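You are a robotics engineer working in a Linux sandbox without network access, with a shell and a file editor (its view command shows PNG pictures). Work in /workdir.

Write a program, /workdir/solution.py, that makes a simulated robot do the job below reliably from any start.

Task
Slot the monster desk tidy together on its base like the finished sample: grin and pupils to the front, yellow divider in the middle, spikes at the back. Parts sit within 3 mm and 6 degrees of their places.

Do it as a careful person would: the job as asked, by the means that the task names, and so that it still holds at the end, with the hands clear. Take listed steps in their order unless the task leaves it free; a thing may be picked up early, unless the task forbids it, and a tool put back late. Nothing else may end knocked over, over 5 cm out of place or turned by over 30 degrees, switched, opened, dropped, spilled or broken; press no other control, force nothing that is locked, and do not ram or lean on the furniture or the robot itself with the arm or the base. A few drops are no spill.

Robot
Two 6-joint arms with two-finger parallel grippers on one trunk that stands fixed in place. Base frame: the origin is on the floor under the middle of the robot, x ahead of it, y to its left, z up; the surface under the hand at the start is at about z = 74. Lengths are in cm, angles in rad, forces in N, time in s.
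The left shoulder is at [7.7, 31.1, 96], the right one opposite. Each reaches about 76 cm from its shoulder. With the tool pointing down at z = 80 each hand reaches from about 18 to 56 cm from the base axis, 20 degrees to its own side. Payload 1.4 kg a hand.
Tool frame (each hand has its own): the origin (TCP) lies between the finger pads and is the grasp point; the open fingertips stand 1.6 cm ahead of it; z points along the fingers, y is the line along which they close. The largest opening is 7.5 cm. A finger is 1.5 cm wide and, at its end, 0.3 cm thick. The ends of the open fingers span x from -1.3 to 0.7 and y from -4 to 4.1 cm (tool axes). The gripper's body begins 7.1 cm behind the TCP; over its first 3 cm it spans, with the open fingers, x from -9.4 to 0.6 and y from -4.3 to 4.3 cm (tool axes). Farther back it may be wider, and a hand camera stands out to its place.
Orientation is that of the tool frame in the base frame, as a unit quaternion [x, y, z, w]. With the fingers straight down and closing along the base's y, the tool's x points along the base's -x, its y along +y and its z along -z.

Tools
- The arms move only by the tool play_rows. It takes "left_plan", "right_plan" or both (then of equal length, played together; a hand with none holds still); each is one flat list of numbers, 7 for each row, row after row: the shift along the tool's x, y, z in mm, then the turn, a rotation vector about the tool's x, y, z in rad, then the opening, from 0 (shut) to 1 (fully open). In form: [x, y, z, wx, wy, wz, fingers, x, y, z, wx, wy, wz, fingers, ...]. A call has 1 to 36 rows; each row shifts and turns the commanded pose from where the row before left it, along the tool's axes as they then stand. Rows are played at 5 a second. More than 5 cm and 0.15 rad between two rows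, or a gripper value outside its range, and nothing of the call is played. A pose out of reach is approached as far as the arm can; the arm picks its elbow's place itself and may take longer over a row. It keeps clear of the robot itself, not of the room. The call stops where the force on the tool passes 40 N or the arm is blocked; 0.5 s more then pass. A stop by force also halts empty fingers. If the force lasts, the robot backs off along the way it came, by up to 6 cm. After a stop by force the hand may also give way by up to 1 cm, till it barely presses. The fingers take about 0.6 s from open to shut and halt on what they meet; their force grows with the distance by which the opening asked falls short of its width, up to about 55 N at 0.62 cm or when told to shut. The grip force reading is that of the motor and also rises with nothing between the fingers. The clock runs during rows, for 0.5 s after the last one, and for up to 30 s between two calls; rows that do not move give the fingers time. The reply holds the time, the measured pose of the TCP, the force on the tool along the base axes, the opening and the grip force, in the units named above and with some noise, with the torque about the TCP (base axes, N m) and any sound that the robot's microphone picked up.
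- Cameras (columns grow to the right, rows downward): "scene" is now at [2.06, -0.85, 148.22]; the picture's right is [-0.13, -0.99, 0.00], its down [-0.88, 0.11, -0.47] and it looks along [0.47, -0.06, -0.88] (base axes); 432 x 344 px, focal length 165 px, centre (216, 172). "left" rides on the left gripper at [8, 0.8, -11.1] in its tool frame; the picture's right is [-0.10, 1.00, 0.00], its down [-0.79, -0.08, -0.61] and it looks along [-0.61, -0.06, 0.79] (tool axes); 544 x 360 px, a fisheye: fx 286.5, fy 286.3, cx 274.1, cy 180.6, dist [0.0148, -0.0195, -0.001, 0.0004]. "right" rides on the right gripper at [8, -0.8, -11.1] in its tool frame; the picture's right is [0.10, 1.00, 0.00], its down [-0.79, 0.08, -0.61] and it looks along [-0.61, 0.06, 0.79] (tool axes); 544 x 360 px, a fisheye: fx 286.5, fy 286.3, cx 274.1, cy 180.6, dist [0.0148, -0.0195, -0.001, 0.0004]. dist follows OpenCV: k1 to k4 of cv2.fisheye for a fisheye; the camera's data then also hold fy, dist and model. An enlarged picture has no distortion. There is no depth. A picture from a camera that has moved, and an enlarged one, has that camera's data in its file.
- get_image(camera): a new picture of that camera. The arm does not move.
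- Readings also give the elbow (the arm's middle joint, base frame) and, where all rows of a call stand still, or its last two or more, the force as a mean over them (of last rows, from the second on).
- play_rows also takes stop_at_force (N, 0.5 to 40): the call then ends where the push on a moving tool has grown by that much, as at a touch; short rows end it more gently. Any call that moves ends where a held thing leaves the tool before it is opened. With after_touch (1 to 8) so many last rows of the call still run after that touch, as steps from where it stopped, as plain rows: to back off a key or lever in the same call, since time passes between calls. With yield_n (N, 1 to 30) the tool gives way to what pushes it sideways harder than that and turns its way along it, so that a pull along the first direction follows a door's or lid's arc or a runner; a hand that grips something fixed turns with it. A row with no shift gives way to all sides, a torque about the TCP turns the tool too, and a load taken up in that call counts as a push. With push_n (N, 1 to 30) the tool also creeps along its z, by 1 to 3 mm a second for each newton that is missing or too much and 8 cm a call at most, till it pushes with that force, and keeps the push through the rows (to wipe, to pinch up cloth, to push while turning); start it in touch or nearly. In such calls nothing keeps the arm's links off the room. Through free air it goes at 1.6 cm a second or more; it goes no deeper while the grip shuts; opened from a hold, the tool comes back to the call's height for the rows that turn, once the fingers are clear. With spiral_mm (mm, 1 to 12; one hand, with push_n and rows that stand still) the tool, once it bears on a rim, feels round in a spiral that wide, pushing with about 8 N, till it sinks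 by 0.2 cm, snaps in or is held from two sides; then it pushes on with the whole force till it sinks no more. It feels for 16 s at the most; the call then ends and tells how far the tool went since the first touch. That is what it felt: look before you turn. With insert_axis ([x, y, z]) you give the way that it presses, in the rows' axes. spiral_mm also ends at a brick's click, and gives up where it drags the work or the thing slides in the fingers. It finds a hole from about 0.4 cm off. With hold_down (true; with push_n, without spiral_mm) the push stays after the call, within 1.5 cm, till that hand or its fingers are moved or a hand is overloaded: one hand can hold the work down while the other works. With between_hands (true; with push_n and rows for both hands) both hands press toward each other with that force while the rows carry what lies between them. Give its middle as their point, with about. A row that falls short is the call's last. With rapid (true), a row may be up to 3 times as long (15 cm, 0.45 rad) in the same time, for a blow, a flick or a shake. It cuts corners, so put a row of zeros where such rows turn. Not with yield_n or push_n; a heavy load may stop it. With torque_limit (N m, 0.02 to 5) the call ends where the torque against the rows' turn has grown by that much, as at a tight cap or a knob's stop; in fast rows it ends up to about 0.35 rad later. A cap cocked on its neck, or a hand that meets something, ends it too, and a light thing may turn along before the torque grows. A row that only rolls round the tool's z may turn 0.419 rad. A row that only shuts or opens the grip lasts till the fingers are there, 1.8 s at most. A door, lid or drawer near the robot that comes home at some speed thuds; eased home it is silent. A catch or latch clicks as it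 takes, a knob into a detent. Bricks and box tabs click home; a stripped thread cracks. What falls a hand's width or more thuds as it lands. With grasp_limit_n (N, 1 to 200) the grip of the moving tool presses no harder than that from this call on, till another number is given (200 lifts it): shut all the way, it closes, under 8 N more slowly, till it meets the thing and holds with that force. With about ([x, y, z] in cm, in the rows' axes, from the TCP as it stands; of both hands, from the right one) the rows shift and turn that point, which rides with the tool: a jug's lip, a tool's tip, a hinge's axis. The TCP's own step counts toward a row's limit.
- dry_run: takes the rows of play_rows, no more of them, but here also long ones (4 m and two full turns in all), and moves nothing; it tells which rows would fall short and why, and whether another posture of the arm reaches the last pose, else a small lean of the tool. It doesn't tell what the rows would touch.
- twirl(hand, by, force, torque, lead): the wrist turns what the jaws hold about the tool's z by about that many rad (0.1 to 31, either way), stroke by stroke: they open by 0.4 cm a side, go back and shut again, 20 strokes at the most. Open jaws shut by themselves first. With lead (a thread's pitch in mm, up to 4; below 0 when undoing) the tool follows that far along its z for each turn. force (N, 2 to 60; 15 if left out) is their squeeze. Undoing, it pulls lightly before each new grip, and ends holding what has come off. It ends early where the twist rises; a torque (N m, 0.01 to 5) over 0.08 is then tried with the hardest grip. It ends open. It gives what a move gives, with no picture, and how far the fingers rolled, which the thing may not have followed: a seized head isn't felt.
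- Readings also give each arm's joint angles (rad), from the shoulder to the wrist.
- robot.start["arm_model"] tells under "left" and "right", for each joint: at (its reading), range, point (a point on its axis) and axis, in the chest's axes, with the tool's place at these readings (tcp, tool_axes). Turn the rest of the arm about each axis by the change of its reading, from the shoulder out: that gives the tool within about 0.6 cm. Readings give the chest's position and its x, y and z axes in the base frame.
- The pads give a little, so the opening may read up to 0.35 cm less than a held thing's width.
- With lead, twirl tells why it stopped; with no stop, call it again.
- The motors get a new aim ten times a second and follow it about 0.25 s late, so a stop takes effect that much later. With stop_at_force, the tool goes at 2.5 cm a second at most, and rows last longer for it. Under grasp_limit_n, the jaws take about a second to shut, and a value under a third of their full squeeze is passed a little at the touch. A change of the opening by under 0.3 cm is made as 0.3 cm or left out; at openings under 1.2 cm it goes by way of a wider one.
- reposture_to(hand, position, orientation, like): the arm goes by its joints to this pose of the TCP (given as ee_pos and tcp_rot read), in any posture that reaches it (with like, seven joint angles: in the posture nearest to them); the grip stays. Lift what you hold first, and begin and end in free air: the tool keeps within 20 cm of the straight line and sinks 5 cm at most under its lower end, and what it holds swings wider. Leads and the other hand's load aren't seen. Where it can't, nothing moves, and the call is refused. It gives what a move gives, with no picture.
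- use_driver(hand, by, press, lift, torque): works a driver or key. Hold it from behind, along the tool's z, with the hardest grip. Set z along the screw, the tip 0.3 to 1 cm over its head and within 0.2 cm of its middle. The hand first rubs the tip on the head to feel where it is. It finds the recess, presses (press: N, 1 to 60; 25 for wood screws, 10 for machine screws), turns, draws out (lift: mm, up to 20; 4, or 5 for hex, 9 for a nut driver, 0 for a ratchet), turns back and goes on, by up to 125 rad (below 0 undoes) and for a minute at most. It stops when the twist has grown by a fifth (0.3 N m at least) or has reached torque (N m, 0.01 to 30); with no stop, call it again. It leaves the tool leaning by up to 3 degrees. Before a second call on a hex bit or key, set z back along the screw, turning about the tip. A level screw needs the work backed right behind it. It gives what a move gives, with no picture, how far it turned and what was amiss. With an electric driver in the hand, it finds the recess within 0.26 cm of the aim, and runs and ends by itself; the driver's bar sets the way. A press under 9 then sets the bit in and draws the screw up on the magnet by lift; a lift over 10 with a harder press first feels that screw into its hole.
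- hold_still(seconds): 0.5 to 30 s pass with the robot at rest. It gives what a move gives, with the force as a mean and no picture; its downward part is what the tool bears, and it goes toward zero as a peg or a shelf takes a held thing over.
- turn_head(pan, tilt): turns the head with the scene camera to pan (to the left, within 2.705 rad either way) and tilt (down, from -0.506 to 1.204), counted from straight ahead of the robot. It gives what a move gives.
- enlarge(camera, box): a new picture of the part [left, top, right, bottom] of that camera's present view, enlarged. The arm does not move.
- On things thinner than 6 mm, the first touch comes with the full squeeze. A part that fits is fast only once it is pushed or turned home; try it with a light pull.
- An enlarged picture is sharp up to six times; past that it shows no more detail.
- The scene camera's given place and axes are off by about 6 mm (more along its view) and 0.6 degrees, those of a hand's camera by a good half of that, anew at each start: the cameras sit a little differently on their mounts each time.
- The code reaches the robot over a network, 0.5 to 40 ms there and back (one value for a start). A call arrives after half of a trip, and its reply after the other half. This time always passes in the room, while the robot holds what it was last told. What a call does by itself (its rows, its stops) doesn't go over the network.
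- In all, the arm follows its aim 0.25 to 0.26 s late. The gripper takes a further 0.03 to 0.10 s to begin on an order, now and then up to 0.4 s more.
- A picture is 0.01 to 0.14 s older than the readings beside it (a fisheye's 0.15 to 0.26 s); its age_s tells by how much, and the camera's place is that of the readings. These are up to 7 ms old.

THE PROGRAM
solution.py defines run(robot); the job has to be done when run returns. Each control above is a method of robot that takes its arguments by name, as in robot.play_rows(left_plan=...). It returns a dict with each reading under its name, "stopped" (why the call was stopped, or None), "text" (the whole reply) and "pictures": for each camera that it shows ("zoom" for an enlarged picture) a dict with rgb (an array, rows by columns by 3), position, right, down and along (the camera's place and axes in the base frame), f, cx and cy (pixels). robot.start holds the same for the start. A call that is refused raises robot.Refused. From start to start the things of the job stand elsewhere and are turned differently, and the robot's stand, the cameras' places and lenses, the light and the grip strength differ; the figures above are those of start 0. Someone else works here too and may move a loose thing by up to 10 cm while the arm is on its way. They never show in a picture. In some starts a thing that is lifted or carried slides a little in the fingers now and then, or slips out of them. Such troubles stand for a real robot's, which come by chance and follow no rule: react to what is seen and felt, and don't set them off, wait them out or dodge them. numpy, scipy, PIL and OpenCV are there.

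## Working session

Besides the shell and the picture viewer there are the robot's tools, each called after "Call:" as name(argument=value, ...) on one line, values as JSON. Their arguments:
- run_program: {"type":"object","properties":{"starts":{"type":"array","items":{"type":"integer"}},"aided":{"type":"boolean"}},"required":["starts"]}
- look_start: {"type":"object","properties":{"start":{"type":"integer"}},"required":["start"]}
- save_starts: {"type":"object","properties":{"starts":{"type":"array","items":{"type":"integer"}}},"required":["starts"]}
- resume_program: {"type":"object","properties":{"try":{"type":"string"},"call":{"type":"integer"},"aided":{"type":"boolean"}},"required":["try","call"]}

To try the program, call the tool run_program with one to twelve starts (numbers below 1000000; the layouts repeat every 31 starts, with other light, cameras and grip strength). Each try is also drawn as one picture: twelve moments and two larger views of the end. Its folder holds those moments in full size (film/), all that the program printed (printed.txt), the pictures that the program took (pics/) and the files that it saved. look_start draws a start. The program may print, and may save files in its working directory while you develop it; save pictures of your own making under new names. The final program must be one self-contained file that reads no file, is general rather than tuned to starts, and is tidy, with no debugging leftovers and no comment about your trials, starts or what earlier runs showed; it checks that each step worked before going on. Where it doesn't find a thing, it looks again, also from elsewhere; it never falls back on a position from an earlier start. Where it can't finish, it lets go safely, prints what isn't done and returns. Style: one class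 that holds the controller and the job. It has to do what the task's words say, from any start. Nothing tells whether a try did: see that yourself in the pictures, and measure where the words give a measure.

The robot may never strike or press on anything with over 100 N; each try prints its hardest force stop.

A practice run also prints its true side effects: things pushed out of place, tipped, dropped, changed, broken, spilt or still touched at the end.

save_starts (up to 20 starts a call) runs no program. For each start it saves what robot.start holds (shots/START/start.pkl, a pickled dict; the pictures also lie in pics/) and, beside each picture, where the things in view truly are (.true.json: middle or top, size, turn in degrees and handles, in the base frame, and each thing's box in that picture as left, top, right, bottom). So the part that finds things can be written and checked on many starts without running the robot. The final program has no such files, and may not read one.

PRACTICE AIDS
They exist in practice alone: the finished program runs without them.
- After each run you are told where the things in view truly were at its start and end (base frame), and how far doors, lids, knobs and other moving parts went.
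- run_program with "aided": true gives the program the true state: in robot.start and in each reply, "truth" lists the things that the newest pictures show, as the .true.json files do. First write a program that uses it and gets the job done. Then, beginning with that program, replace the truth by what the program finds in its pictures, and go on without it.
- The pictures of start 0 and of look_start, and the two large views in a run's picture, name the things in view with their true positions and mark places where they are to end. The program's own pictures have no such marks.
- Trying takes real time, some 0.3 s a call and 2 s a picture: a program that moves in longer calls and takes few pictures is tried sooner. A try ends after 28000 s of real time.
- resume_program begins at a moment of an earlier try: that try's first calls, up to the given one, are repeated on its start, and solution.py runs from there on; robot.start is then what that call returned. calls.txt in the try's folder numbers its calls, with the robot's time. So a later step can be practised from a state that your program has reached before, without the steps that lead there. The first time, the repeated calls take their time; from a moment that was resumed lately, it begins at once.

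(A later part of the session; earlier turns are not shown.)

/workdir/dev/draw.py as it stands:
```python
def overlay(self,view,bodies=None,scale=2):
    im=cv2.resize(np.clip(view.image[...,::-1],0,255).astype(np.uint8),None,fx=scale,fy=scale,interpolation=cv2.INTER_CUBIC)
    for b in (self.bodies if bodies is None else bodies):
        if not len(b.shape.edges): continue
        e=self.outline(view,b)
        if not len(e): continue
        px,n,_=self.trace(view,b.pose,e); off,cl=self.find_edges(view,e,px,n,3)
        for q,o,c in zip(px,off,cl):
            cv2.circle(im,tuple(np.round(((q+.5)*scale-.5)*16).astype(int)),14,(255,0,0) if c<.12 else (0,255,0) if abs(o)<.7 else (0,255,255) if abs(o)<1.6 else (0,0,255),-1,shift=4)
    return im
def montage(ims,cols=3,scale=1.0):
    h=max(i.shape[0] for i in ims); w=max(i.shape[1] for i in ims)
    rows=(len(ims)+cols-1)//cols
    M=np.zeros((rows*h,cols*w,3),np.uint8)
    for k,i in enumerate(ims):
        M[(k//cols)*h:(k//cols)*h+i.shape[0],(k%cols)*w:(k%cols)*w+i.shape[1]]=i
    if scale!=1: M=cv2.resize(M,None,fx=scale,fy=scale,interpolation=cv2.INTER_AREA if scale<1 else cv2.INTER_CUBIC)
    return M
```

```bash
cd /workdir; ls; wc -l src/*.py dev/*.py; cat dev/build.sh
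```

```text
dev
montage.py
pics
runs
shots
solution.py
src
start0
tab.py
tab2.py
v
   433 src/10_head.py
   110 src/20_class.py
   230 src/30_vision.py
   129 src/40_survey.py
   191 src/50_motion.py
    54 src/60_plan.py
    26 src/70_job.py
    18 dev/draw.py
    34 dev/e1.py
    21 dev/e2.py
    14 dev/e3.py
    25 dev/e4.py
    13 dev/e5.py
    43 dev/harness.py
   120 dev/lib0.py
    12 dev/load.py
   108 dev/meas.py
    15 dev/montage.py
     9 dev/t1.py
     8 dev/t10.py
    26 dev/t11.py
    35 dev/t12.py
    12 dev/t13.py
    10 dev/t14.py
    17 dev/t2.py
    13 dev/t3.py
    20 dev/t4.py
    33 dev/t5.py
    28 dev/t6.py
    30 dev/t7.py
     7 dev/t8.py
    10 dev/t9.py
    31 dev/x1.py
    23 dev/x2.py
    22 dev/x3.py
  1930 total
#!/bin/bash
# build.sh [experiment file]: dev build with logging; without an argument, the final program
cd /workdir
if [ -z "$1" ]; then cat src/*.py > solution.py; else cat $(ls src/*.py | grep -v 90_) dev/draw.py dev/harness.py $1 > solution.py; fi
python3 -c "import ast;ast.parse(open('solution.py').read())"
```

```bash
cd /workdir; cat src/10_head.py
```

```text
"""Slots the monster desk tidy together on its base.

The head camera finds the parts. Each part is then picked up by the hand that
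can best reach both ends of its trip and is steered into place by fitting the
parts' outlines to the pictures of both hand cameras.

Lengths are in cm and angles in rad; poses are 4 x 4 matrices. A part's own
axes are x across it, y from its front to its back and z up from its foot.
"""
import functools
import itertools
from types import SimpleNamespace as Record

import cv2
import numpy as np
from numpy.linalg import inv as inverse
from scipy.linalg import block_diag
from scipy.spatial import ConvexHull
from scipy.spatial.transform import Rotation

DEGREE = np.pi / 180
X, Y, Z = np.eye(3)
HANDS = {"left": 1, "right": -1}
OTHER = {"left": "right", "right": "left"}

# The arms.
SHOULDER = np.array([6.0, 30.0, 96.0])
SHOULDER_OFFSET, UPPER_ARM, FOREARM, ELBOW_KINK = 2.0, 26.4, 25.22, 0.24
WRIST_LINK, TOOL_LENGTH, TOOL_OFFSET = 7.39, 16.63, 4.4
JOINT_RANGE = np.array([[-2.583, 3.019], [-1.536, 2.059], [0.035, 3.054],
                        [-1.536, 1.536], [0.035, 3.107], [-2.059, 2.059]])
JOINT_PACE = np.array([32, 32, 28, 22, 22, 16])
MAX_STRETCH, MAX_OPENING, FINGERTIP = 51.0, 7.5, 1.6
TOOL_DOWN = np.diag([-1.0, 1.0, -1.0, 1.0])
# A finger's straight edge, and its sections along the tool: z, the other edge and the thickness.
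FINGER_EDGE = 0.65
FINGER = [(1.55, -0.53, 0.29), (-0.2, -1.96, 0.57), (-4.2, -6.4, 2.8), (-5.2, -9.5, 3.0),
          (-6.0, -9.5, 3.0)]
MAP_SCALE, GRIP_FORCE = 9.0, 40.0
PARKING = {"left": (19.0, 38.0, 100.0), "right": (19.0, -46.0, 100.0)}

# The kit.
TABLE_Z, BOARD_Z = 74.0, 74.9
THICKNESS, SLOT_WIDTH, CHAMFER = 0.6, 0.68, 0.15
BASE_HEIGHT, GROOVE_DEPTH, GROOVE_X, GROOVE_LENGTH = 1.4, 0.7, 5.0, 11.35
WALL_HEIGHT, SLOT_PITCH, TAB_X, TAB_HEIGHT = 8.0, 4.0, 2.6, 1.2
EYE_RADIUS, EYE_MIDDLE, EYE_THICKNESS = 1.68, 1.3, 1.58

# Colour classes and their typical red, green and blue.
GREY, WOOD, PURPLE, ORANGE, YELLOW, GREEN, UNKNOWN = range(7)
TINTS = np.array([[0, 0, 0], [0.72, 0.57, 0.4], [0.576, 0.389, 0.72], [0.882, 0.441, 0.168],
                  [0.773, 0.611, 0.17], [0.573, 0.764, 0.298]])


def doubt(cm, degrees):
    """Standard errors along and about a body's own three axes."""
    return np.r_[np.ones(3) * cm, np.ones(3) * degrees * DEGREE]


# An arm's unknowns: its joints' offsets, its trunk's pose and its camera's mount.
ARM_DOUBT = np.r_[np.array([0.8, 0.7, 0.8, 2.0, 2.0, 2.6]) * DEGREE,
                  doubt(0.6, 0.7), doubt((0.3, 0.3, 0.45), 0.4)]
HEAD_DOUBT, MODEL_DOUBT = doubt((0.5, 0.5, 0.9), 0.6), doubt(0.015, 0.12)


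def shift(x=0.0, y=0.0, z=0.0):
    pose = np.eye(4)
    pose[:3, 3] = x, y, z
    return pose


def turn(vector, about=(0.0, 0.0, 0.0)):
    pose = np.eye(4)
    pose[:3, :3] = cv2.Rodrigues(np.asarray(vector, float))[0]
    pose[:3, 3] = about - pose[:3, :3] @ about
    return pose


def frame(x_axis, y_axis, z_axis, origin):
    left, _, right = np.linalg.svd(np.array([x_axis, y_axis, z_axis], float).T)
    pose = shift(*origin)
    pose[:3, :3] = left @ right
    return pose


def place(pose, points):
    """Points carried by one pose, or by each of a stack of poses."""
    moved = np.asarray(points, float) @ np.swapaxes(pose[..., :3, :3], -1, -2)
    return moved + (pose[:3, 3] if pose.ndim == 2 else pose[:, None, :3, 3])


def gap(pose, goal):
    """The shift and the rotation vector, in common axes, from a pose to a goal."""
    rotation = Rotation.from_matrix(goal[:3, :3] @ pose[:3, :3].T).as_rotvec()
    return np.r_[goal[:3, 3] - pose[:3, 3], rotation]


def twist(step):
    return shift(*step[:3]) @ turn(step[3:])


def adjoint(pose):
    """Turns a small step in the pose's own axes into one about the room's origin."""
    axes = pose[:3, :3]
    return np.block([[axes, np.cross(pose[:3, 3], axes.T).T], [np.zeros((3, 3)), axes]])


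def dot(vectors, others):
    return (vectors * others).sum(axis=-1)


def length(vectors):
    return np.linalg.norm(vectors, axis=-1)


def unit(vectors):
    return vectors / (length(vectors)[..., None] + 1e-12)


def arm_plane(heading):
    """The level directions along and across an arm with this heading."""
    outward = np.multiply.outer(np.cos(heading), X) + np.multiply.outer(np.sin(heading), Y)
    return outward, np.cross(Z, outward)


def link(pitch, outward):
    return np.sin(pitch)[..., None] * outward + np.cos(pitch)[..., None] * Z


def arm_angles(hand, tools):
    """The joint angles for tool poses, and by how much they keep within the arm's reach."""
    side, across, ahead = HANDS[hand], tools[..., :3, 0], tools[..., :3, 2]
    wrist = tools[..., :3, 3] - TOOL_OFFSET * across - TOOL_LENGTH * ahead - SHOULDER * (1, side, 1)
    heading = np.arctan2(wrist[..., 1], wrist[..., 0])
    outward, sideways = arm_plane(heading)
    pitch = np.arctan2(dot(ahead, outward), ahead[..., 2]) % (2 * np.pi)
    span = wrist - SHOULDER_OFFSET * outward - WRIST_LINK * link(pitch, outward)
    bend = (dot(span, span) - UPPER_ARM ** 2 - FOREARM ** 2) / (2 * UPPER_ARM * FOREARM)
    bend = np.arccos(np.clip(bend, -1, 1))
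    lift = np.arctan2(dot(span, outward), span[..., 2]) - np.arctan2(
        FOREARM * np.sin(bend), UPPER_ARM + FOREARM * np.cos(bend))
    unrolled = np.cross(sideways, link(pitch, outward))
    roll = np.arctan2(dot(np.cross(unrolled, across), ahead), dot(unrolled, across))
    angles = np.stack([-side * heading, lift, bend + ELBOW_KINK, pitch - lift - bend - ELBOW_KINK,
                       np.arccos(np.clip(-side * dot(ahead, sideways), -1, 1)), -side * roll], -1)
    slack = np.minimum(angles - JOINT_RANGE[:, 0], JOINT_RANGE[:, 1] - angles).min(axis=-1)
    return angles, np.minimum(slack, (MAX_STRETCH - length(span)) / 10)


def arm_chain(hand, angles):
    """The tool pose for joint angles, and each joint's place and axis."""
    side = HANDS[hand]
    heading, lift, bend, flex, swing, roll = np.moveaxis(angles, -1, 0)
    outward, sideways = arm_plane(-side * heading)
    last = link(lift + bend + flex, outward)
    joints = SHOULDER * (1, side, 1) + np.cumsum(np.stack(
        [0 * last, SHOULDER_OFFSET * outward, UPPER_ARM * link(lift, outward),
         FOREARM * link(lift + bend - ELBOW_KINK, outward), WRIST_LINK * last, 0 * last], -2), -2)
    ahead = np.sin(swing)[..., None] * last - side * np.cos(swing)[..., None] * sideways
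    unrolled = np.cross(sideways, last)
    across = (np.cos(roll)[..., None] * unrolled
              - side * np.sin(roll)[..., None] * np.cross(ahead, unrolled))
    tools = np.tile(np.eye(4), angles.shape[:-1] + (1, 1))
    tools[..., :3, :] = np.stack([across, np.cross(ahead, across), ahead, joints[..., 5, :]
                                  + TOOL_OFFSET * across + TOOL_LENGTH * ahead], -1)
    axes = [0 * last - side * Z, sideways, sideways, sideways, -side * unrolled, -side * ahead]
    return tools, joints, np.stack(axes, -2)


def solid(corners, colour=UNKNOWN):
    """A convex body as its corners and its outward planes."""
    corners = np.asarray(corners, float)
    planes = np.unique(ConvexHull(corners).equations.round(5), axis=0)
    return Record(corners=corners, planes=planes, colour=colour)


def block(xs, ys, zs):
    return solid(list(itertools.product(xs, ys, zs)))


def plate(outline, thickness):
    return solid([(x, y, z) for x, z in outline for y in (-thickness / 2, thickness / 2)])


def edge(start, end, face, other_face, colour, mark=False, pitch=0.2):
    """Spots along an edge: place, direction, two face normals, colour and kind.

    The rim of a dark mark has the surface's normal and the way into the mark.
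    """
    start, end = np.asarray(start, float), np.asarray(end, float)
    count = max(1, round(length(end - start) / pitch))
    spots = start + (np.arange(count)[:, None] + 0.5) / count * (end - start)
    shared = np.r_[unit(end - start), face, other_face, colour, mark]
    return np.c_[spots, np.tile(shared, (count, 1))]


def prism_edges(outline, thickness, colour):
    """The outer edges of a plate whose outline runs anticlockwise in x and z."""
    corners = np.array([(x, 0.0, z) for x, z in outline])
    sides = np.roll(corners, -1, axis=0) - corners
    normals = unit(np.cross(Y, sides))
    half, edges = Y * thickness / 2, []
    for i, (corner, side) in enumerate(zip(corners, sides)):
        edges += [edge(corner + s * half, corner + side + s * half, s * Y, normals[i], colour)
                  for s in (-1, 1)]
        if sides[i - 1] @ normals[i] > 1e-6:
            edges.append(edge(corner - half, corner + half, normals[i - 1], normals[i], colour))
    return edges


def mark_edges(corners, normal, colour):
    corners = np.asarray(corners, float)
    edges = []
    for start, end in zip(corners, np.roll(corners, -1, axis=0)):
        inward = unit(np.cross(normal, end - start))
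        inward *= np.sign(inward @ (corners.mean(axis=0) - start))
        edges.append(edge(start, end, normal, inward, colour, mark=True))
    return edges


def shape(solids, edges=(), colour=None):
    for piece in solids if colour else ():
        piece.colour = colour
    corners = np.vstack([piece.corners for piece in solids])
    low, high = corners.min(axis=0), corners.max(axis=0)
    return Record(solids=solids, edges=np.vstack([np.zeros((0, 14)), *edges]), low=low, high=high,
                  middle=(low + high) / 2, radius=length(high - low) / 2,
                  box=block(*zip(low, high)))


def skin(solids, pitch):
    """Points spread over the surfaces of these solids."""
    points = []
    for piece in solids:
        for corners in piece.corners[ConvexHull(piece.corners).simplices]:
            count = int(2 * length(corners - np.roll(corners, 1, axis=0)).max() / pitch) + 1
            a, b = np.triu_indices(count + 1)
            points.append(np.c_[a, b - a, count - b] @ corners / count)
    points = np.vstack([piece.corners for piece in solids] + points)
    return points[np.unique(np.round(points / pitch), axis=0, return_index=True)[1]]


def placed_edges(pose, edges):
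    axes = edges[:, 3:12].reshape(-1, 3, 3) @ pose[:3, :3].T
    return np.c_[place(pose, edges[:, :3]), axes.reshape(-1, 9), edges[:, 12:]]


def joined(pieces):
    """One shape from pairs of a shape and its pose."""
    solids = [solid(place(pose, part.corners), part.colour)
              for piece, pose in pieces for part in piece.solids]
    return shape(solids, [placed_edges(pose, piece.edges) for piece, pose in pieces])


def slot_outline(x, mouth, end):
    """A slot's corners in their anticlockwise order round the panel."""
    way = np.sign(end - mouth)
    half = way * SLOT_WIDTH / 2
    near = [(half + way * CHAMFER, mouth), (half, mouth + way * CHAMFER), (half, end)]
    return [(x - dx, z) for dx, z in near] + [(x + dx, z) for dx, z in near[::-1]]


def comb(half_width, slots, heights):
    """The teeth between a panel's slots."""
    cuts = [x + s * SLOT_WIDTH / 2 for x in slots for s in (-1, 1)]
    return [block(xs, (-THICKNESS / 2, THICKNESS / 2), heights)
            for xs in np.reshape([-half_width, *cuts, half_width], (-1, 2))]


def side_shape():
    half, top = 5.6, GROOVE_DEPTH + WALL_HEIGHT
    floor, slots = top - WALL_HEIGHT / 2, (-SLOT_PITCH, 0.0, SLOT_PITCH)
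    outline = [(-half, 0), (half, 0), (half, top)]
    for x in slots[::-1]:
        outline += slot_outline(x, top, floor)
    outline.append((-half, top))
    solids = comb(half, [], (0, floor)) + comb(half, slots, (floor, top))
    return shape(solids, prism_edges(outline, THICKNESS, PURPLE), PURPLE)


def cross_shape(colour, top, crests=(), marks=()):
    half, roof, slots = 6.6, WALL_HEIGHT / 2 + 0.04, (-GROOVE_X, GROOVE_X)
    outline = [(-half, 0), *slot_outline(slots[0], 0, roof), *slot_outline(slots[1], 0, roof),
               (half, 0), (half, top), *itertools.chain(*crests), (-half, top)]
    solids = comb(half, slots, (0, roof)) + comb(half, [], (roof, top))
    solids += [plate(crest, THICKNESS) for crest in crests]
    return shape(solids, prism_edges(outline, THICKNESS, colour) + list(marks), colour)


def face_shape():
    top, tip = WALL_HEIGHT, WALL_HEIGHT + TAB_HEIGHT
    tabs = [[(x + 0.6, top), (x + 0.6, tip - 0.12), (x + 0.5, tip), (x - 0.5, tip),
             (x - 0.6, tip - 0.12), (x - 0.6, top)] for x in (TAB_X, -TAB_X)]
    grin = [(3.83 * np.cos(a), -THICKNESS / 2, 6.0 - 3.6 * np.sin(a))
            for a in np.linspace(0, np.pi, 19)]
    return cross_shape(GREEN, top, tabs, mark_edges(grin, -Y, GREEN)[:-1])


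def spiked_shape():
    spikes = [[(x + 2.0, 9.5), (x, 12.0), (x - 2.0, 9.5)] for x in (4.4, 0.0, -4.4)]
    return cross_shape(ORANGE, 9.5, spikes)


def eye_shape():
    start = np.arcsin(EYE_MIDDLE / EYE_RADIUS)
    outline = [(EYE_RADIUS * np.cos(a), EYE_MIDDLE + EYE_RADIUS * np.sin(a))
               for a in np.linspace(-start, np.pi + start, 25)]
    pupil = [(0.76 * np.cos(a), -EYE_THICKNESS / 2 - 0.04, 1.44 + 0.76 * np.sin(a))
             for a in np.arange(24) * np.pi / 12]
    socket = [(-0.65, -0.35, 0), (0.65, -0.35, 0), (0.65, 0.35, 0), (-0.65, 0.35, 0)]
    edges = prism_edges(outline, EYE_THICKNESS, GREY)
    edges += mark_edges(pupil, -Y, GREY) + mark_edges(socket, -Z, GREY)
    return shape([plate(outline[::3], EYE_THICKNESS)], edges)


def base_shape():
    half, depth, top = 7.48, 13.56, BASE_HEIGHT
    outline = [(-half, 0.02), (half, 0.02), (half, top - 0.02), (-half, top - 0.02)]
    edges = prism_edges(outline, depth, WOOD)
    for x in (-GROOVE_X, GROOVE_X):
        edges += mark_edges([(x + a * SLOT_WIDTH / 2, b * GROOVE_LENGTH / 2, top)
                             for a, b in ((-1, -1), (1, -1), (1, 1), (-1, 1))], Z, WOOD)
    return shape([plate(outline, depth)], edges)


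def board_shape():
    low = TABLE_Z - BOARD_Z
    outline = [(-41.0, low), (41.0, low), (41.0, 0), (-41.0, 0)]
    return shape([plate(outline, 32.0)], [part[::6] for part in prism_edges(outline, 32.0, GREY)])


@functools.lru_cache(maxsize=64)
def gripper_shape(opening):
    solids = [block((-9.6, 0.8), (-4.5, 4.5), (-9.3, -6.0)),
              block((-9.4, -1.3), (-3.1, 3.1), (-20.0, -9.3))]
    edges = []
    for side in (-1, 1):
        levels = np.array([[(x, side * (opening / 2 + y), z) for x in (back, FINGER_EDGE)
                            for y in (0, thickness)] for z, back, thickness in FINGER])
        solids += [solid([*upper, *lower]) for upper, lower in zip(levels, levels[1:])]
        tip, pad = levels[:2]
        edges += [edge(tip[2], tip[3], X, Z, GREY, pitch=0.02),
                  edge(tip[3], pad[3], X, side * Y, GREY, pitch=0.1),
                  edge(tip[2], tip[0], -side * Y, Z, GREY),
                  edge(tip[0], pad[0], -side * Y, -X, GREY)]
    return shape(solids, edges)


@functools.lru_cache(maxsize=64)
def gripper_probes(opening):
    """Points and balls, as x, y, z and radius, that stand for the gripper and its camera."""
    solids = gripper_shape(opening).solids
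    tips = [piece for piece in solids if piece.corners[:, 2].max() > -1]
    points = np.vstack([skin(tips, 0.55), skin(solids, 1.5)])
    camera = [(8.6, 0, -11.6, 2.7), (5.5, 0, -13.0, 1.8), (2.5, 0, -13.0, 1.8)]
    return np.vstack([np.c_[points, np.zeros(len(points))], camera])


def arm_balls(hand, angles):
    """The centres and radii of balls that enclose an arm."""
    tools, joints, _ = arm_chain(hand, angles)
    links = [(joint, share) for joint in (1, 2) for share in np.arange(0.2, 1.1, 0.2)] + [(3, 1)]
    centres = [joints[:, joint] * (1 - share) + joints[:, joint + 1] * share for joint, share in links]
    hand_balls = np.array([(-4.4, 0, -12, 4.0), (-2, 2.5, -6, 4.2), (-2, -2.5, -6, 4.2),
                           (-7, 2.5, -6.5, 4.0), (-7, -2.5, -6.5, 4.0), (-0.5, 2, -0.5, 2.8),
                           (-0.5, -2, -0.5, 2.8), (3.5, 0, -13, 2.5), (8.6, 0, -11.6, 2.9)])
    return (np.concatenate([np.stack(centres, 1), place(tools, hand_balls[:, :3])], axis=1),
            np.r_[np.full(len(links), 4.8), hand_balls[:, 3]])


SHAPES = {"base": base_shape(), "side": side_shape(), "divider": cross_shape(YELLOW, WALL_HEIGHT),
          "spiked": spiked_shape(), "face": face_shape(), "eye": eye_shape(),
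          "board": board_shape(),
          "stand": shape([block((-3.0, 3.0), ys, (0, 2.0)) for ys in ((-1.4, -0.36), (0.36, 1.4))])}
# Round the board: the table, the window wall on the left and other people's things on the right.
SHAPES["room"] = shape([block((-99, 99), (-60, 70), (-20, TABLE_Z - BOARD_Z)),
                        block((-99, -55), (-70, 70), (-20, 99)),
                        block((54.5, 99), (-10, 70), (-20, 10))])
WORK_AREA = shift(47.0, 0, BOARD_Z) @ turn(-Z * np.pi / 2)
PANEL_COLOURS = {"side": PURPLE, "divider": YELLOW, "spiked": ORANGE, "face": GREEN}

# Each seat's kind of part and its pose on the base.
SEATS = {
    "left side": ("side", shift(-GROOVE_X, 0, BASE_HEIGHT - GROOVE_DEPTH) @ turn(Z * np.pi / 2)),
    "right side": ("side", shift(GROOVE_X, 0, BASE_HEIGHT - GROOVE_DEPTH) @ turn(Z * np.pi / 2)),
    "divider": ("divider", shift(0, 0, BASE_HEIGHT)),
    "spikes": ("spiked", shift(0, SLOT_PITCH, BASE_HEIGHT)),
    "face": ("face", shift(0, -SLOT_PITCH, BASE_HEIGHT)),
    "left eye": ("eye", shift(-TAB_X, -SLOT_PITCH, BASE_HEIGHT + WALL_HEIGHT)),
    "right eye": ("eye", shift(TAB_X, -SLOT_PITCH, BASE_HEIGHT + WALL_HEIGHT)),
}
SHAPES["sample"] = joined([(SHAPES["base"], np.eye(4))]
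                          + [(SHAPES[kind], pose) for kind, pose in SEATS.values()])
SEAT_DEPTH = {"side": GROOVE_DEPTH, "eye": TAB_HEIGHT, "divider": WALL_HEIGHT,
              "spiked": WALL_HEIGHT, "face": WALL_HEIGHT}
HALF_TURN = turn(Z * np.pi)


def pinches(spot, ahead, closing, width, opening, cost, lean=0.0):
    """The two grasps, in a part's axes, whose fingertips reach a spot."""
    return [Record(pose=frame(np.cross(way, ahead), way, ahead, spot - FINGERTIP * ahead),
                   width=width, opening=opening, cost=cost, lean=lean) for way in (closing, -closing)]


def panel_grasps(top, places):
    """Pinches of a panel's faces; a leaning one pulls the panel straight as it is lifted."""
    grasps = []
    for x, tilt, lean in itertools.product(places, np.arange(-70, 71, 10) * DEGREE,
                                           np.array([0, 4, -4, 9, -9, 16, -16, 24, -24]) * DEGREE):
        ahead = np.sin(tilt) * X - np.cos(tilt) * Z
        spot = np.array([x, 0, top - 1.3 + 2.5 * abs(lean)]) + 1.4 * ahead
        cost = 0.5 * tilt ** 2 + 0.12 * abs(x - min(places, key=abs) * np.sign(x)) + 9 * abs(lean)
        grasps += pinches(spot, ahead, Y, THICKNESS, 2.2 + 3 * abs(lean), cost, lean)
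    return grasps


def eye_grasps():
    """Pinches of an eye's faces and of its rim, from all round."""
    grasps, middle = [], EYE_MIDDLE * Z
    for angle in np.arange(48) * np.pi / 24:
        ahead = np.sin(angle) * X - np.cos(angle) * Z
        cost = 0.3 * (1 - np.cos(angle))
        grasps += pinches(middle + 0.7 * ahead, ahead, Y, EYE_THICKNESS, 2.9, cost)
        ahead = np.sin(angle) * Y - np.cos(angle) * Z
        for depth in (0.25, 0.8):
            grasps += pinches(middle + depth * ahead, ahead, X, 2 * EYE_RADIUS, 4.5, cost + 1.1 - depth)
    return grasps


GRASPS = {"side": panel_grasps(GROOVE_DEPTH + WALL_HEIGHT, (2, -2)), "eye": eye_grasps(),
          "divider": panel_grasps(WALL_HEIGHT, (0, 2, -2, 4, -4)),
          "spiked": panel_grasps(10.0, (0, 2, -2, 4, -4)),
          "face": panel_grasps(WALL_HEIGHT, (0, 2, -2, 4, -4))}
```

```bash
cd /workdir; cat src/20_class.py src/30_vision.py
```

```text
class Trouble(Exception):
    """A step did not work out."""


class DeskTidyJob:
    """The controller and the job."""

    def __init__(self, robot):
        self.robot, self.readings = robot, {}
        self.random = np.random.default_rng(0)
        self.cast = {camera: np.ones(3) for camera in (*HANDS, "scene")}
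        self.estimate, self.covariance = np.zeros(0), np.zeros((0, 0))
        self.head_slot = self.allot(HEAD_DOUBT)
        self.arms = {hand: Record(slot=self.allot(ARM_DOUBT), angles=None, gripper=Record(
            kind="gripper", holder=hand, anchor=np.eye(4), slot=None)) for hand in HANDS}
        self.bodies, self.seated = [], {}
        self.read(robot.start)
        for hand, arm in self.arms.items():
            arm.lens = robot.start["pictures"][hand]
            arm.mount = inverse(arm.reading) @ self.camera_pose(arm.lens)
            arm.opening = arm.width

    def read(self, reply):
        """Takes in a reply's readings; an arm's errors drift as it moves."""
        self.readings.update(reply)
        for hand, arm in self.arms.items():
            arm.reading = shift(*self.readings[hand + "_ee_pos"])
            arm.reading[:3, :3] = Rotation.from_quat(self.readings[hand + "_tcp_rot"]).as_matrix()
            angles, arm.width = arm_angles(hand, arm.reading)[0], self.readings[hand + "_grip_width"]
            if arm.angles is not None:
                travel = min(length(angles - arm.angles), 1.0)
                self.loosen(arm.slot, np.full(6, np.sqrt(0.0002 + 0.02 * travel) * DEGREE))
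            arm.angles, arm.gripper.shape = angles, gripper_shape(round(max(arm.width, 0), 2))
        self.refresh()
        return reply

    # ---------------------------------------------------------------- the estimate
    # One Kalman filter holds the errors of the arms, the cameras and the bodies' poses.

    def allot(self, doubts):
        start = len(self.estimate)
        self.estimate = np.r_[self.estimate, np.zeros(len(doubts))]
        self.covariance = block_diag(self.covariance, np.diag(doubts ** 2))
        return np.arange(start, len(self.estimate))

    def loosen(self, slot, doubts):
        self.covariance[slot[:len(doubts)], slot[:len(doubts)]] += doubts ** 2

    def new_body(self, kind):
        return Record(kind=kind, shape=SHAPES[kind], slot=self.allot(np.ones(6)), holder=None,
                      anchor=np.eye(4), pose=np.eye(4))

    def assume(self, body, pose, doubts, holder=None):
        """Starts a body's estimate afresh, standing in the room or riding with a hand."""
        body.holder, body.pose = holder, pose
        body.anchor = inverse(self.tool(holder)) @ pose if holder else pose
        self.estimate[body.slot] = self.covariance[body.slot] = self.covariance[:, body.slot] = 0
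        self.loosen(body.slot, doubts)

    def trunk(self, hand):
        chest = shift(z=SHOULDER[2])
        return chest @ twist(self.estimate[self.arms[hand].slot[6:12]]) @ inverse(chest)

    def tool(self, hand):
        """Where the tool truly is."""
        arm = self.arms[hand]
        return self.trunk(hand) @ arm_chain(hand, arm.angles + self.estimate[arm.slot[:6]])[0]

    def solve(self, hand, tools):
        """The joint readings at which the tool is truly at these poses, and their slack."""
        angles, slack = arm_angles(hand, inverse(self.trunk(hand)) @ tools)
        angles = angles - self.estimate[self.arms[hand].slot[:6]]
        return angles, np.minimum(slack, arm_angles(hand, arm_chain(hand, angles)[0])[1])

    def eyepoint(self, hand):
        """The hand camera's pose in the tool's axes."""
        arm = self.arms[hand]
        return arm.mount @ twist(self.estimate[arm.slot[12:]])

    def refresh(self, view=None, bodies=()):
        """Brings the poses of the bodies and of a view into line with the estimate."""
        tools = {hand: self.tool(hand) for hand in HANDS}
        for body in (*self.bodies, *bodies, *self.grippers()):
            step = np.eye(4) if body.slot is None else twist(self.estimate[body.slot])
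            body.pose = tools.get(body.holder, np.eye(4)) @ body.anchor @ step
        if view and view.holder:
            view.pose = tools[view.holder] @ self.eyepoint(view.holder)
        elif view:
            view.pose = view.anchor @ twist(self.estimate[view.slot])

    def grippers(self):
        return [arm.gripper for arm in self.arms.values()]

    def motion(self, thing):
        """How a body or a camera moves in the room with each of the unknowns."""
        rates = np.zeros((6, len(self.estimate)))
        if thing.holder:
            slot = self.arms[thing.holder].slot
            _, joints, axes = arm_chain(thing.holder, self.arms[thing.holder].angles
                                        + self.estimate[slot[:6]])
            rates[:, slot[:6]] = np.c_[np.cross(joints, axes), axes].T
            rates[:, slot[6:12]] = adjoint(shift(z=SHOULDER[2]))
        if thing.slot is not None:
            rates[:, thing.slot] = adjoint(thing.pose)
        return rates

    def relative_motion(self, body, other):
        return adjoint(inverse(body.pose)) @ (self.motion(body) - self.motion(other))

    # ---------------------------------------------------------------- pictures

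    @staticmethod
    def camera_pose(picture):
        return frame(picture["right"], picture["down"], picture["along"], picture["position"])

    def balance(self, view, camera, image):
        """The picture with its camera's colour cast, as seen on the grey board, taken out."""
        grid = np.stack(np.meshgrid(np.arange(-34, 35, 1.5), np.arange(-12, 13, 1.5), [0.1]), -1)
        board = self.named("board")
        points = place(board[0].pose if board else WORK_AREA, grid.reshape(-1, 3))
        points = points[self.in_view(view, points)]
        points = points[~self.hidden(points, view.pose[:3, 3], self.bodies + self.grippers())]
        if len(points) > 40:
            colours = self.sample(image, self.project(view, points)[None])[0] + 1
            usable = (colours.max(axis=1) < 245) & (colours.min(axis=1) > 35)
            usable &= colours[:, 2] / colours[:, 0] > np.percentile(colours[:, 2] / colours[:, 0], 20)
            if usable.sum() > 25:
                cast = np.median(unit(colours[usable]), axis=0)
                self.cast[camera] = cast / cast.mean()
        return (image / self.cast[camera]).astype(np.float32)

    def make_view(self, camera, rgb, focal, centre, pose=None):
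        """A white-balanced picture with its camera and a colour class for each pixel."""
        holder = camera if camera in HANDS else None
        view = Record(focal=focal, centre=np.asarray(centre) - 0.5, size=np.array(rgb.shape[1::-1]),
                      distances={}, holder=holder, anchor=pose,
                      slot=self.arms[camera].slot[12:] if holder else self.head_slot)
        self.refresh(view)
        view.image = self.balance(view, camera, cv2.GaussianBlur(np.float32(rgb), (0, 0), 0.8))
        hue, depth, _ = cv2.split(cv2.cvtColor(view.image, cv2.COLOR_RGB2HSV))
        view.label = np.select(
            [depth < 0.16, (hue > 250) & (hue < 315) & (depth > 0.24),
             (hue > 10) & (hue < 33) & (depth > 0.66), (hue > 33) & (hue < 64) & (depth > 0.57),
             (hue > 64) & (hue < 140) & (depth > 0.3), (hue > 15) & (hue < 75)],
            [GREY, PURPLE, ORANGE, YELLOW, GREEN, WOOD], UNKNOWN).astype(np.uint8)
        return view

    @staticmethod
    def project(view, points):
        local = place(inverse(view.pose), points)
        return view.centre + view.focal * local[..., :2] / np.maximum(local[..., 2:], 0.5)

    def in_view(self, view, points):
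        pixels = self.project(view, points)
        return (((pixels > 4) & (pixels < view.size - 5)).all(axis=-1)
                & ((points - view.pose[:3, 3]) @ view.pose[:3, 2] > 3))

    @staticmethod
    def unproject(view, pixels, height):
        """Where the rays through these pixels meet a level plane."""
        flat = (np.asarray(pixels, float) - view.centre) / view.focal
        rays = np.concatenate([flat, np.ones_like(flat[..., :1])], axis=-1) @ view.pose[:3, :3].T
        return view.pose[:3, 3] + rays * (height - view.pose[2, 3]) / np.minimum(rays[..., 2:], -0.1)

    @staticmethod
    def sample(image, pixels, method=cv2.INTER_LINEAR):
        return cv2.remap(image, pixels.astype(np.float32), None, method,
                         borderMode=cv2.BORDER_REPLICATE)

    @staticmethod
    def hidden(points, camera, bodies, colours=None):
        """Which points have a body, or one of their colour, between them and the camera."""
        blocked = np.zeros(len(points), bool)
        for body in bodies:
            back = inverse(body.pose)
            starts = place(back, points)
            rays = place(back, camera) - starts
            nearest = np.clip(dot(body.shape.middle - starts, rays) / dot(rays, rays), 0, 1)
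            near = length(starts + nearest[:, None] * rays - body.shape.middle) < body.shape.radius
            near = np.flatnonzero(near & ~blocked)
            for piece in body.shape.solids if len(near) else ():
                normals, offsets = piece.planes[:, :3], piece.planes[:, 3]
                height = starts[near] @ normals.T + offsets + 0.015
                slope = rays[near] @ normals.T + 1e-12
                enter = np.where(slope < 0, -height / slope, 0).max(axis=1)
                leave = np.where(slope > 0, -height / slope, 1).min(axis=1)
                alike = colours is None or colours[near] == piece.colour
                blocked[near] |= (np.maximum(enter, 0) < np.minimum(leave, 1)) & alike
        return blocked

    def outline(self, view, body, alone=False):
        """The spots of a body's silhouette and dark marks that stand out in the view."""
        edges, camera = body.shape.edges, view.pose[:3, 3]
        sight = unit(place(inverse(body.pose), camera) - edges[:, :3])
        first, second = dot(sight, edges[:, 6:9]), dot(sight, edges[:, 9:12])
        keep = np.where(edges[:, 13] > 0, first > 0.2, first * second < 0)
        edges = edges[keep & (np.abs(dot(sight, edges[:, 3:6])) < 0.98)]
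        edges = edges[self.in_view(view, place(body.pose, edges[:, :3]))]
        screens = [body] + [other for other in self.bodies + self.grippers()
                            if not alone and other is not body and other.kind != "room"]
        edges = edges[~self.hidden(place(body.pose, edges[:, :3]), camera, screens)]
        pixels, normals, _ = self.trace(view, body.pose, edges)
        beyond = self.unproject(view, pixels + 3 * normals, TABLE_Z)
        return edges[(edges[:, 13] > 0) | ~self.hidden(beyond, camera, screens, edges[:, 12])]

    def trace(self, view, pose, edges):
        """The pixels of outline spots, their outward normals and their flow with the pose."""
        pose = inverse(view.pose) @ pose
        local = place(pose, edges[:, :3])
        depth = np.maximum(local[:, 2:], 0.5)
        slopes = pose[:2, :3] - (local[:, :2] / depth)[..., None] * pose[2, :3]
        slopes = slopes * (view.focal / depth)[..., None]
        outward = edges[:, 9:12] + edges[:, 6:9] * (1 - edges[:, 13:])
        normals = unit(dot(slopes, edges[:, None, 3:6]))[:, ::-1] * (1, -1)
        normals *= np.where(dot(normals, dot(slopes, outward[:, None])) < 0, -1, 1)[:, None]
        flow = np.concatenate([slopes, np.cross(edges[:, None, :3], slopes)], axis=-1)
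        return view.centre + view.focal * local[:, :2] / depth, normals, flow

    def find_edges(self, view, edges, pixels, normals, span):
        """How far out along its normal each spot's edge lies, and how clear it is."""
        steps = np.arange(-span - 3, span + 4)
        grid = pixels[:, None] + normals[:, None] * steps[:, None]
        aside = normals[:, None, ::-1] * (1.2, -1.2)
        profile = sum(self.sample(view.image, grid + k * aside) for k in (-1, 0, 1)) / 3
        change = profile[:, 2:] - profile[:, :-2]
        colour, mark = edges[:, 12:13].astype(int), edges[:, 13:] > 0
        repaint = length(change - dot(change, TINTS[colour])[..., None] * TINTS[colour])
        strength = np.where(mark, np.maximum(-change.mean(-1), 0), repaint)
        own = self.sample(view.label, grid, cv2.INTER_NEAREST) == colour
        before, here, after = strength[:, 1:-3], strength[:, 2:-2], strength[:, 3:-1]
        inside = own[:, :-6] | own[:, 1:-5] | (colour == GREY)
        outside = own[:, 6:] & ~mark & (colour != GREY)
        clarity = here / (here + 8) * ((here >= before) & (here > after) & (here > 2.5))
        clarity = clarity * np.where(inside, 1, 0.15) * np.where(outside, 0.2, 1)
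        clarity *= here / (here.max(axis=1, keepdims=True) + 1e-6) * 0.5 + 0.5
        best = np.argmax(clarity * np.exp(-0.5 * (steps[3:-3] / span) ** 2), axis=1)
        before, here, after, clarity = (values[np.arange(len(best)), best]
                                        for values in (before, here, after, clarity))
        bend = np.minimum(before - 2 * here + after, -1e-6)
        return best - span + np.clip(0.5 * (before - after) / bend, -0.5, 0.5), clarity

    @staticmethod
    def edge_distances(view, colour, mark):
        """For eight directions, each pixel's distance from such an edge facing that way."""
        if (colour, mark) not in view.distances:
            if mark or colour == GREY:
                paint = np.log(view.image[..., 2 - mark] + 20) * (1.6 if mark else 4.0)
            else:
                paint = (view.label == colour).astype(np.float32)
            paint = cv2.GaussianBlur(paint, (0, 0), 1.0)
            slopes = [cv2.Sobel(paint, cv2.CV_32F, *order) for order in ((1, 0), (0, 1))]
            ridge = cv2.Canny(*((slope * 100).astype(np.int16) for slope in slopes), 50, 90,
                              L2gradient=True) > 0
            facing = np.arctan2(-slopes[1], -slopes[0])
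            maps = []
            for way in np.arange(8) * np.pi / 4:
                accord = np.cos(facing - way)
                accord = np.abs(accord) if colour == GREY and not mark else accord
                maps.append(cv2.distanceTransform((~ridge | (accord < 0.83)).astype(np.uint8),
                                                  cv2.DIST_L2, 3))
            view.distances[colour, mark] = np.minimum(maps, 999)
        return view.distances[colour, mark]

    def nearness(self, view, edges, pixels, normals, reach):
        """For sets of pixels, the share of the spots that have a like edge within reach."""
        columns, rows = np.moveaxis(np.clip(pixels + 0.5, 0, view.size - 1).astype(int), -1, 0)
        ways = np.round(np.arctan2(normals[:, 1], normals[:, 0]) * 4 / np.pi).astype(int) % 8
        distance = np.zeros(rows.shape, np.float32)
        for colour, mark in np.unique(edges[:, 12:].astype(int), axis=0):
            mine = (edges[:, 12:] == (colour, mark)).all(axis=1)
            maps = self.edge_distances(view, GREY if mark else colour, mark)
            distance[:, mine] = maps[ways[mine], rows[:, mine], columns[:, mine]]
        return (1 / (1 + (distance / reach) ** 2)).mean(axis=1)

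    def search(self, view, bodies):
        """Shifts the estimate, within its doubt, till the outlines lie near their edges."""
        root, columns = np.linalg.cholesky(self.covariance), []
        for body in bodies:
            edges = self.outline(view, body)
            pixels, normals, flow = self.trace(view, body.pose, edges)
            columns.append((edges, pixels, normals, flow @ self.relative_motion(body, view) @ root))
        columns = [np.concatenate(column) for column in zip(*columns)]
        edges, pixels, normals, flow = (column[::len(column) // 220 + 1] for column in columns)
        if len(edges) < 12:
            return
        _, sizes, ways = np.linalg.svd((normals[:, None] @ flow)[:, 0], full_matrices=False)
        sizes, ways = sizes[:7] / np.sqrt(len(edges)) + 1e-6, ways[:7]
        flow, best, spread = flow @ ways.T, np.zeros((1, len(ways))), 1.6 * sizes[0]
        while spread > 2.5:
            trials = best[self.random.integers(len(best), size=900)]
            trials = trials + self.random.normal(size=trials.shape) * np.minimum(1.4, spread / sizes)
            trials = np.vstack([best, trials])
            moved = pixels + np.moveaxis(flow @ trials.T, -1, 0)
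            score = self.nearness(view, edges, moved, normals, max(spread / 2.5, 2.0))
            best = trials[np.argsort(0.004 * dot(trials, trials) - score)[:10]]
            spread *= 0.65
        self.estimate += root @ ways.T @ best[0]
        self.refresh(view, bodies)

    def fit(self, view, bodies):
        """Folds a view of these bodies into the estimate.

        Each body is left with the number of its spots in view and the share that was found.
        """
        prior, stiffness = self.estimate.copy(), np.linalg.inv(self.covariance)
        self.refresh(view, bodies)
        self.search(view, bodies)
        for span in (7, 5, 3, 3):
            matches = []
            for body in bodies:
                if span > 3:
                    body.spots, body.support = self.outline(view, body), 0.0
                if len(body.spots) > 5:
                    pixels, normals, _ = self.trace(view, body.pose, body.spots)
                    offsets, clarity = self.find_edges(view, body.spots, pixels, normals, span)
                    matches.append((body, pixels + offsets[:, None] * normals, clarity,
                                    self.relative_motion(body, view)))
            for scale in (span / 3, span / 5):
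                normal, pull = stiffness.copy(), stiffness @ (prior - self.estimate)
                for body, goals, clarity, motion in matches:
                    pixels, normals, flow = self.trace(view, body.pose, body.spots)
                    error, rows = dot(goals - pixels, normals), (normals[:, None] @ flow)[:, 0]
                    weighted = rows.T * clarity / (1 + (error / scale) ** 2)
                    gain = motion.T @ inverse(np.eye(6) + weighted @ rows * MODEL_DOUBT ** 2)
                    normal += gain @ weighted @ rows @ motion
                    pull += gain @ weighted @ error
                    body.support = np.mean((np.abs(error) < 1.6) & (clarity > 0.12))
                self.estimate += np.linalg.solve(normal, pull)
                self.refresh(view, bodies)
        spread = np.linalg.inv(normal)
        self.covariance = (spread + spread.T) / 2

    def snapshot(self):
        return self.estimate.copy(), self.covariance.copy()

    def restore(self, snapshot, view=None):
        self.estimate, self.covariance = (values.copy() for values in snapshot)
        self.refresh(view)
```

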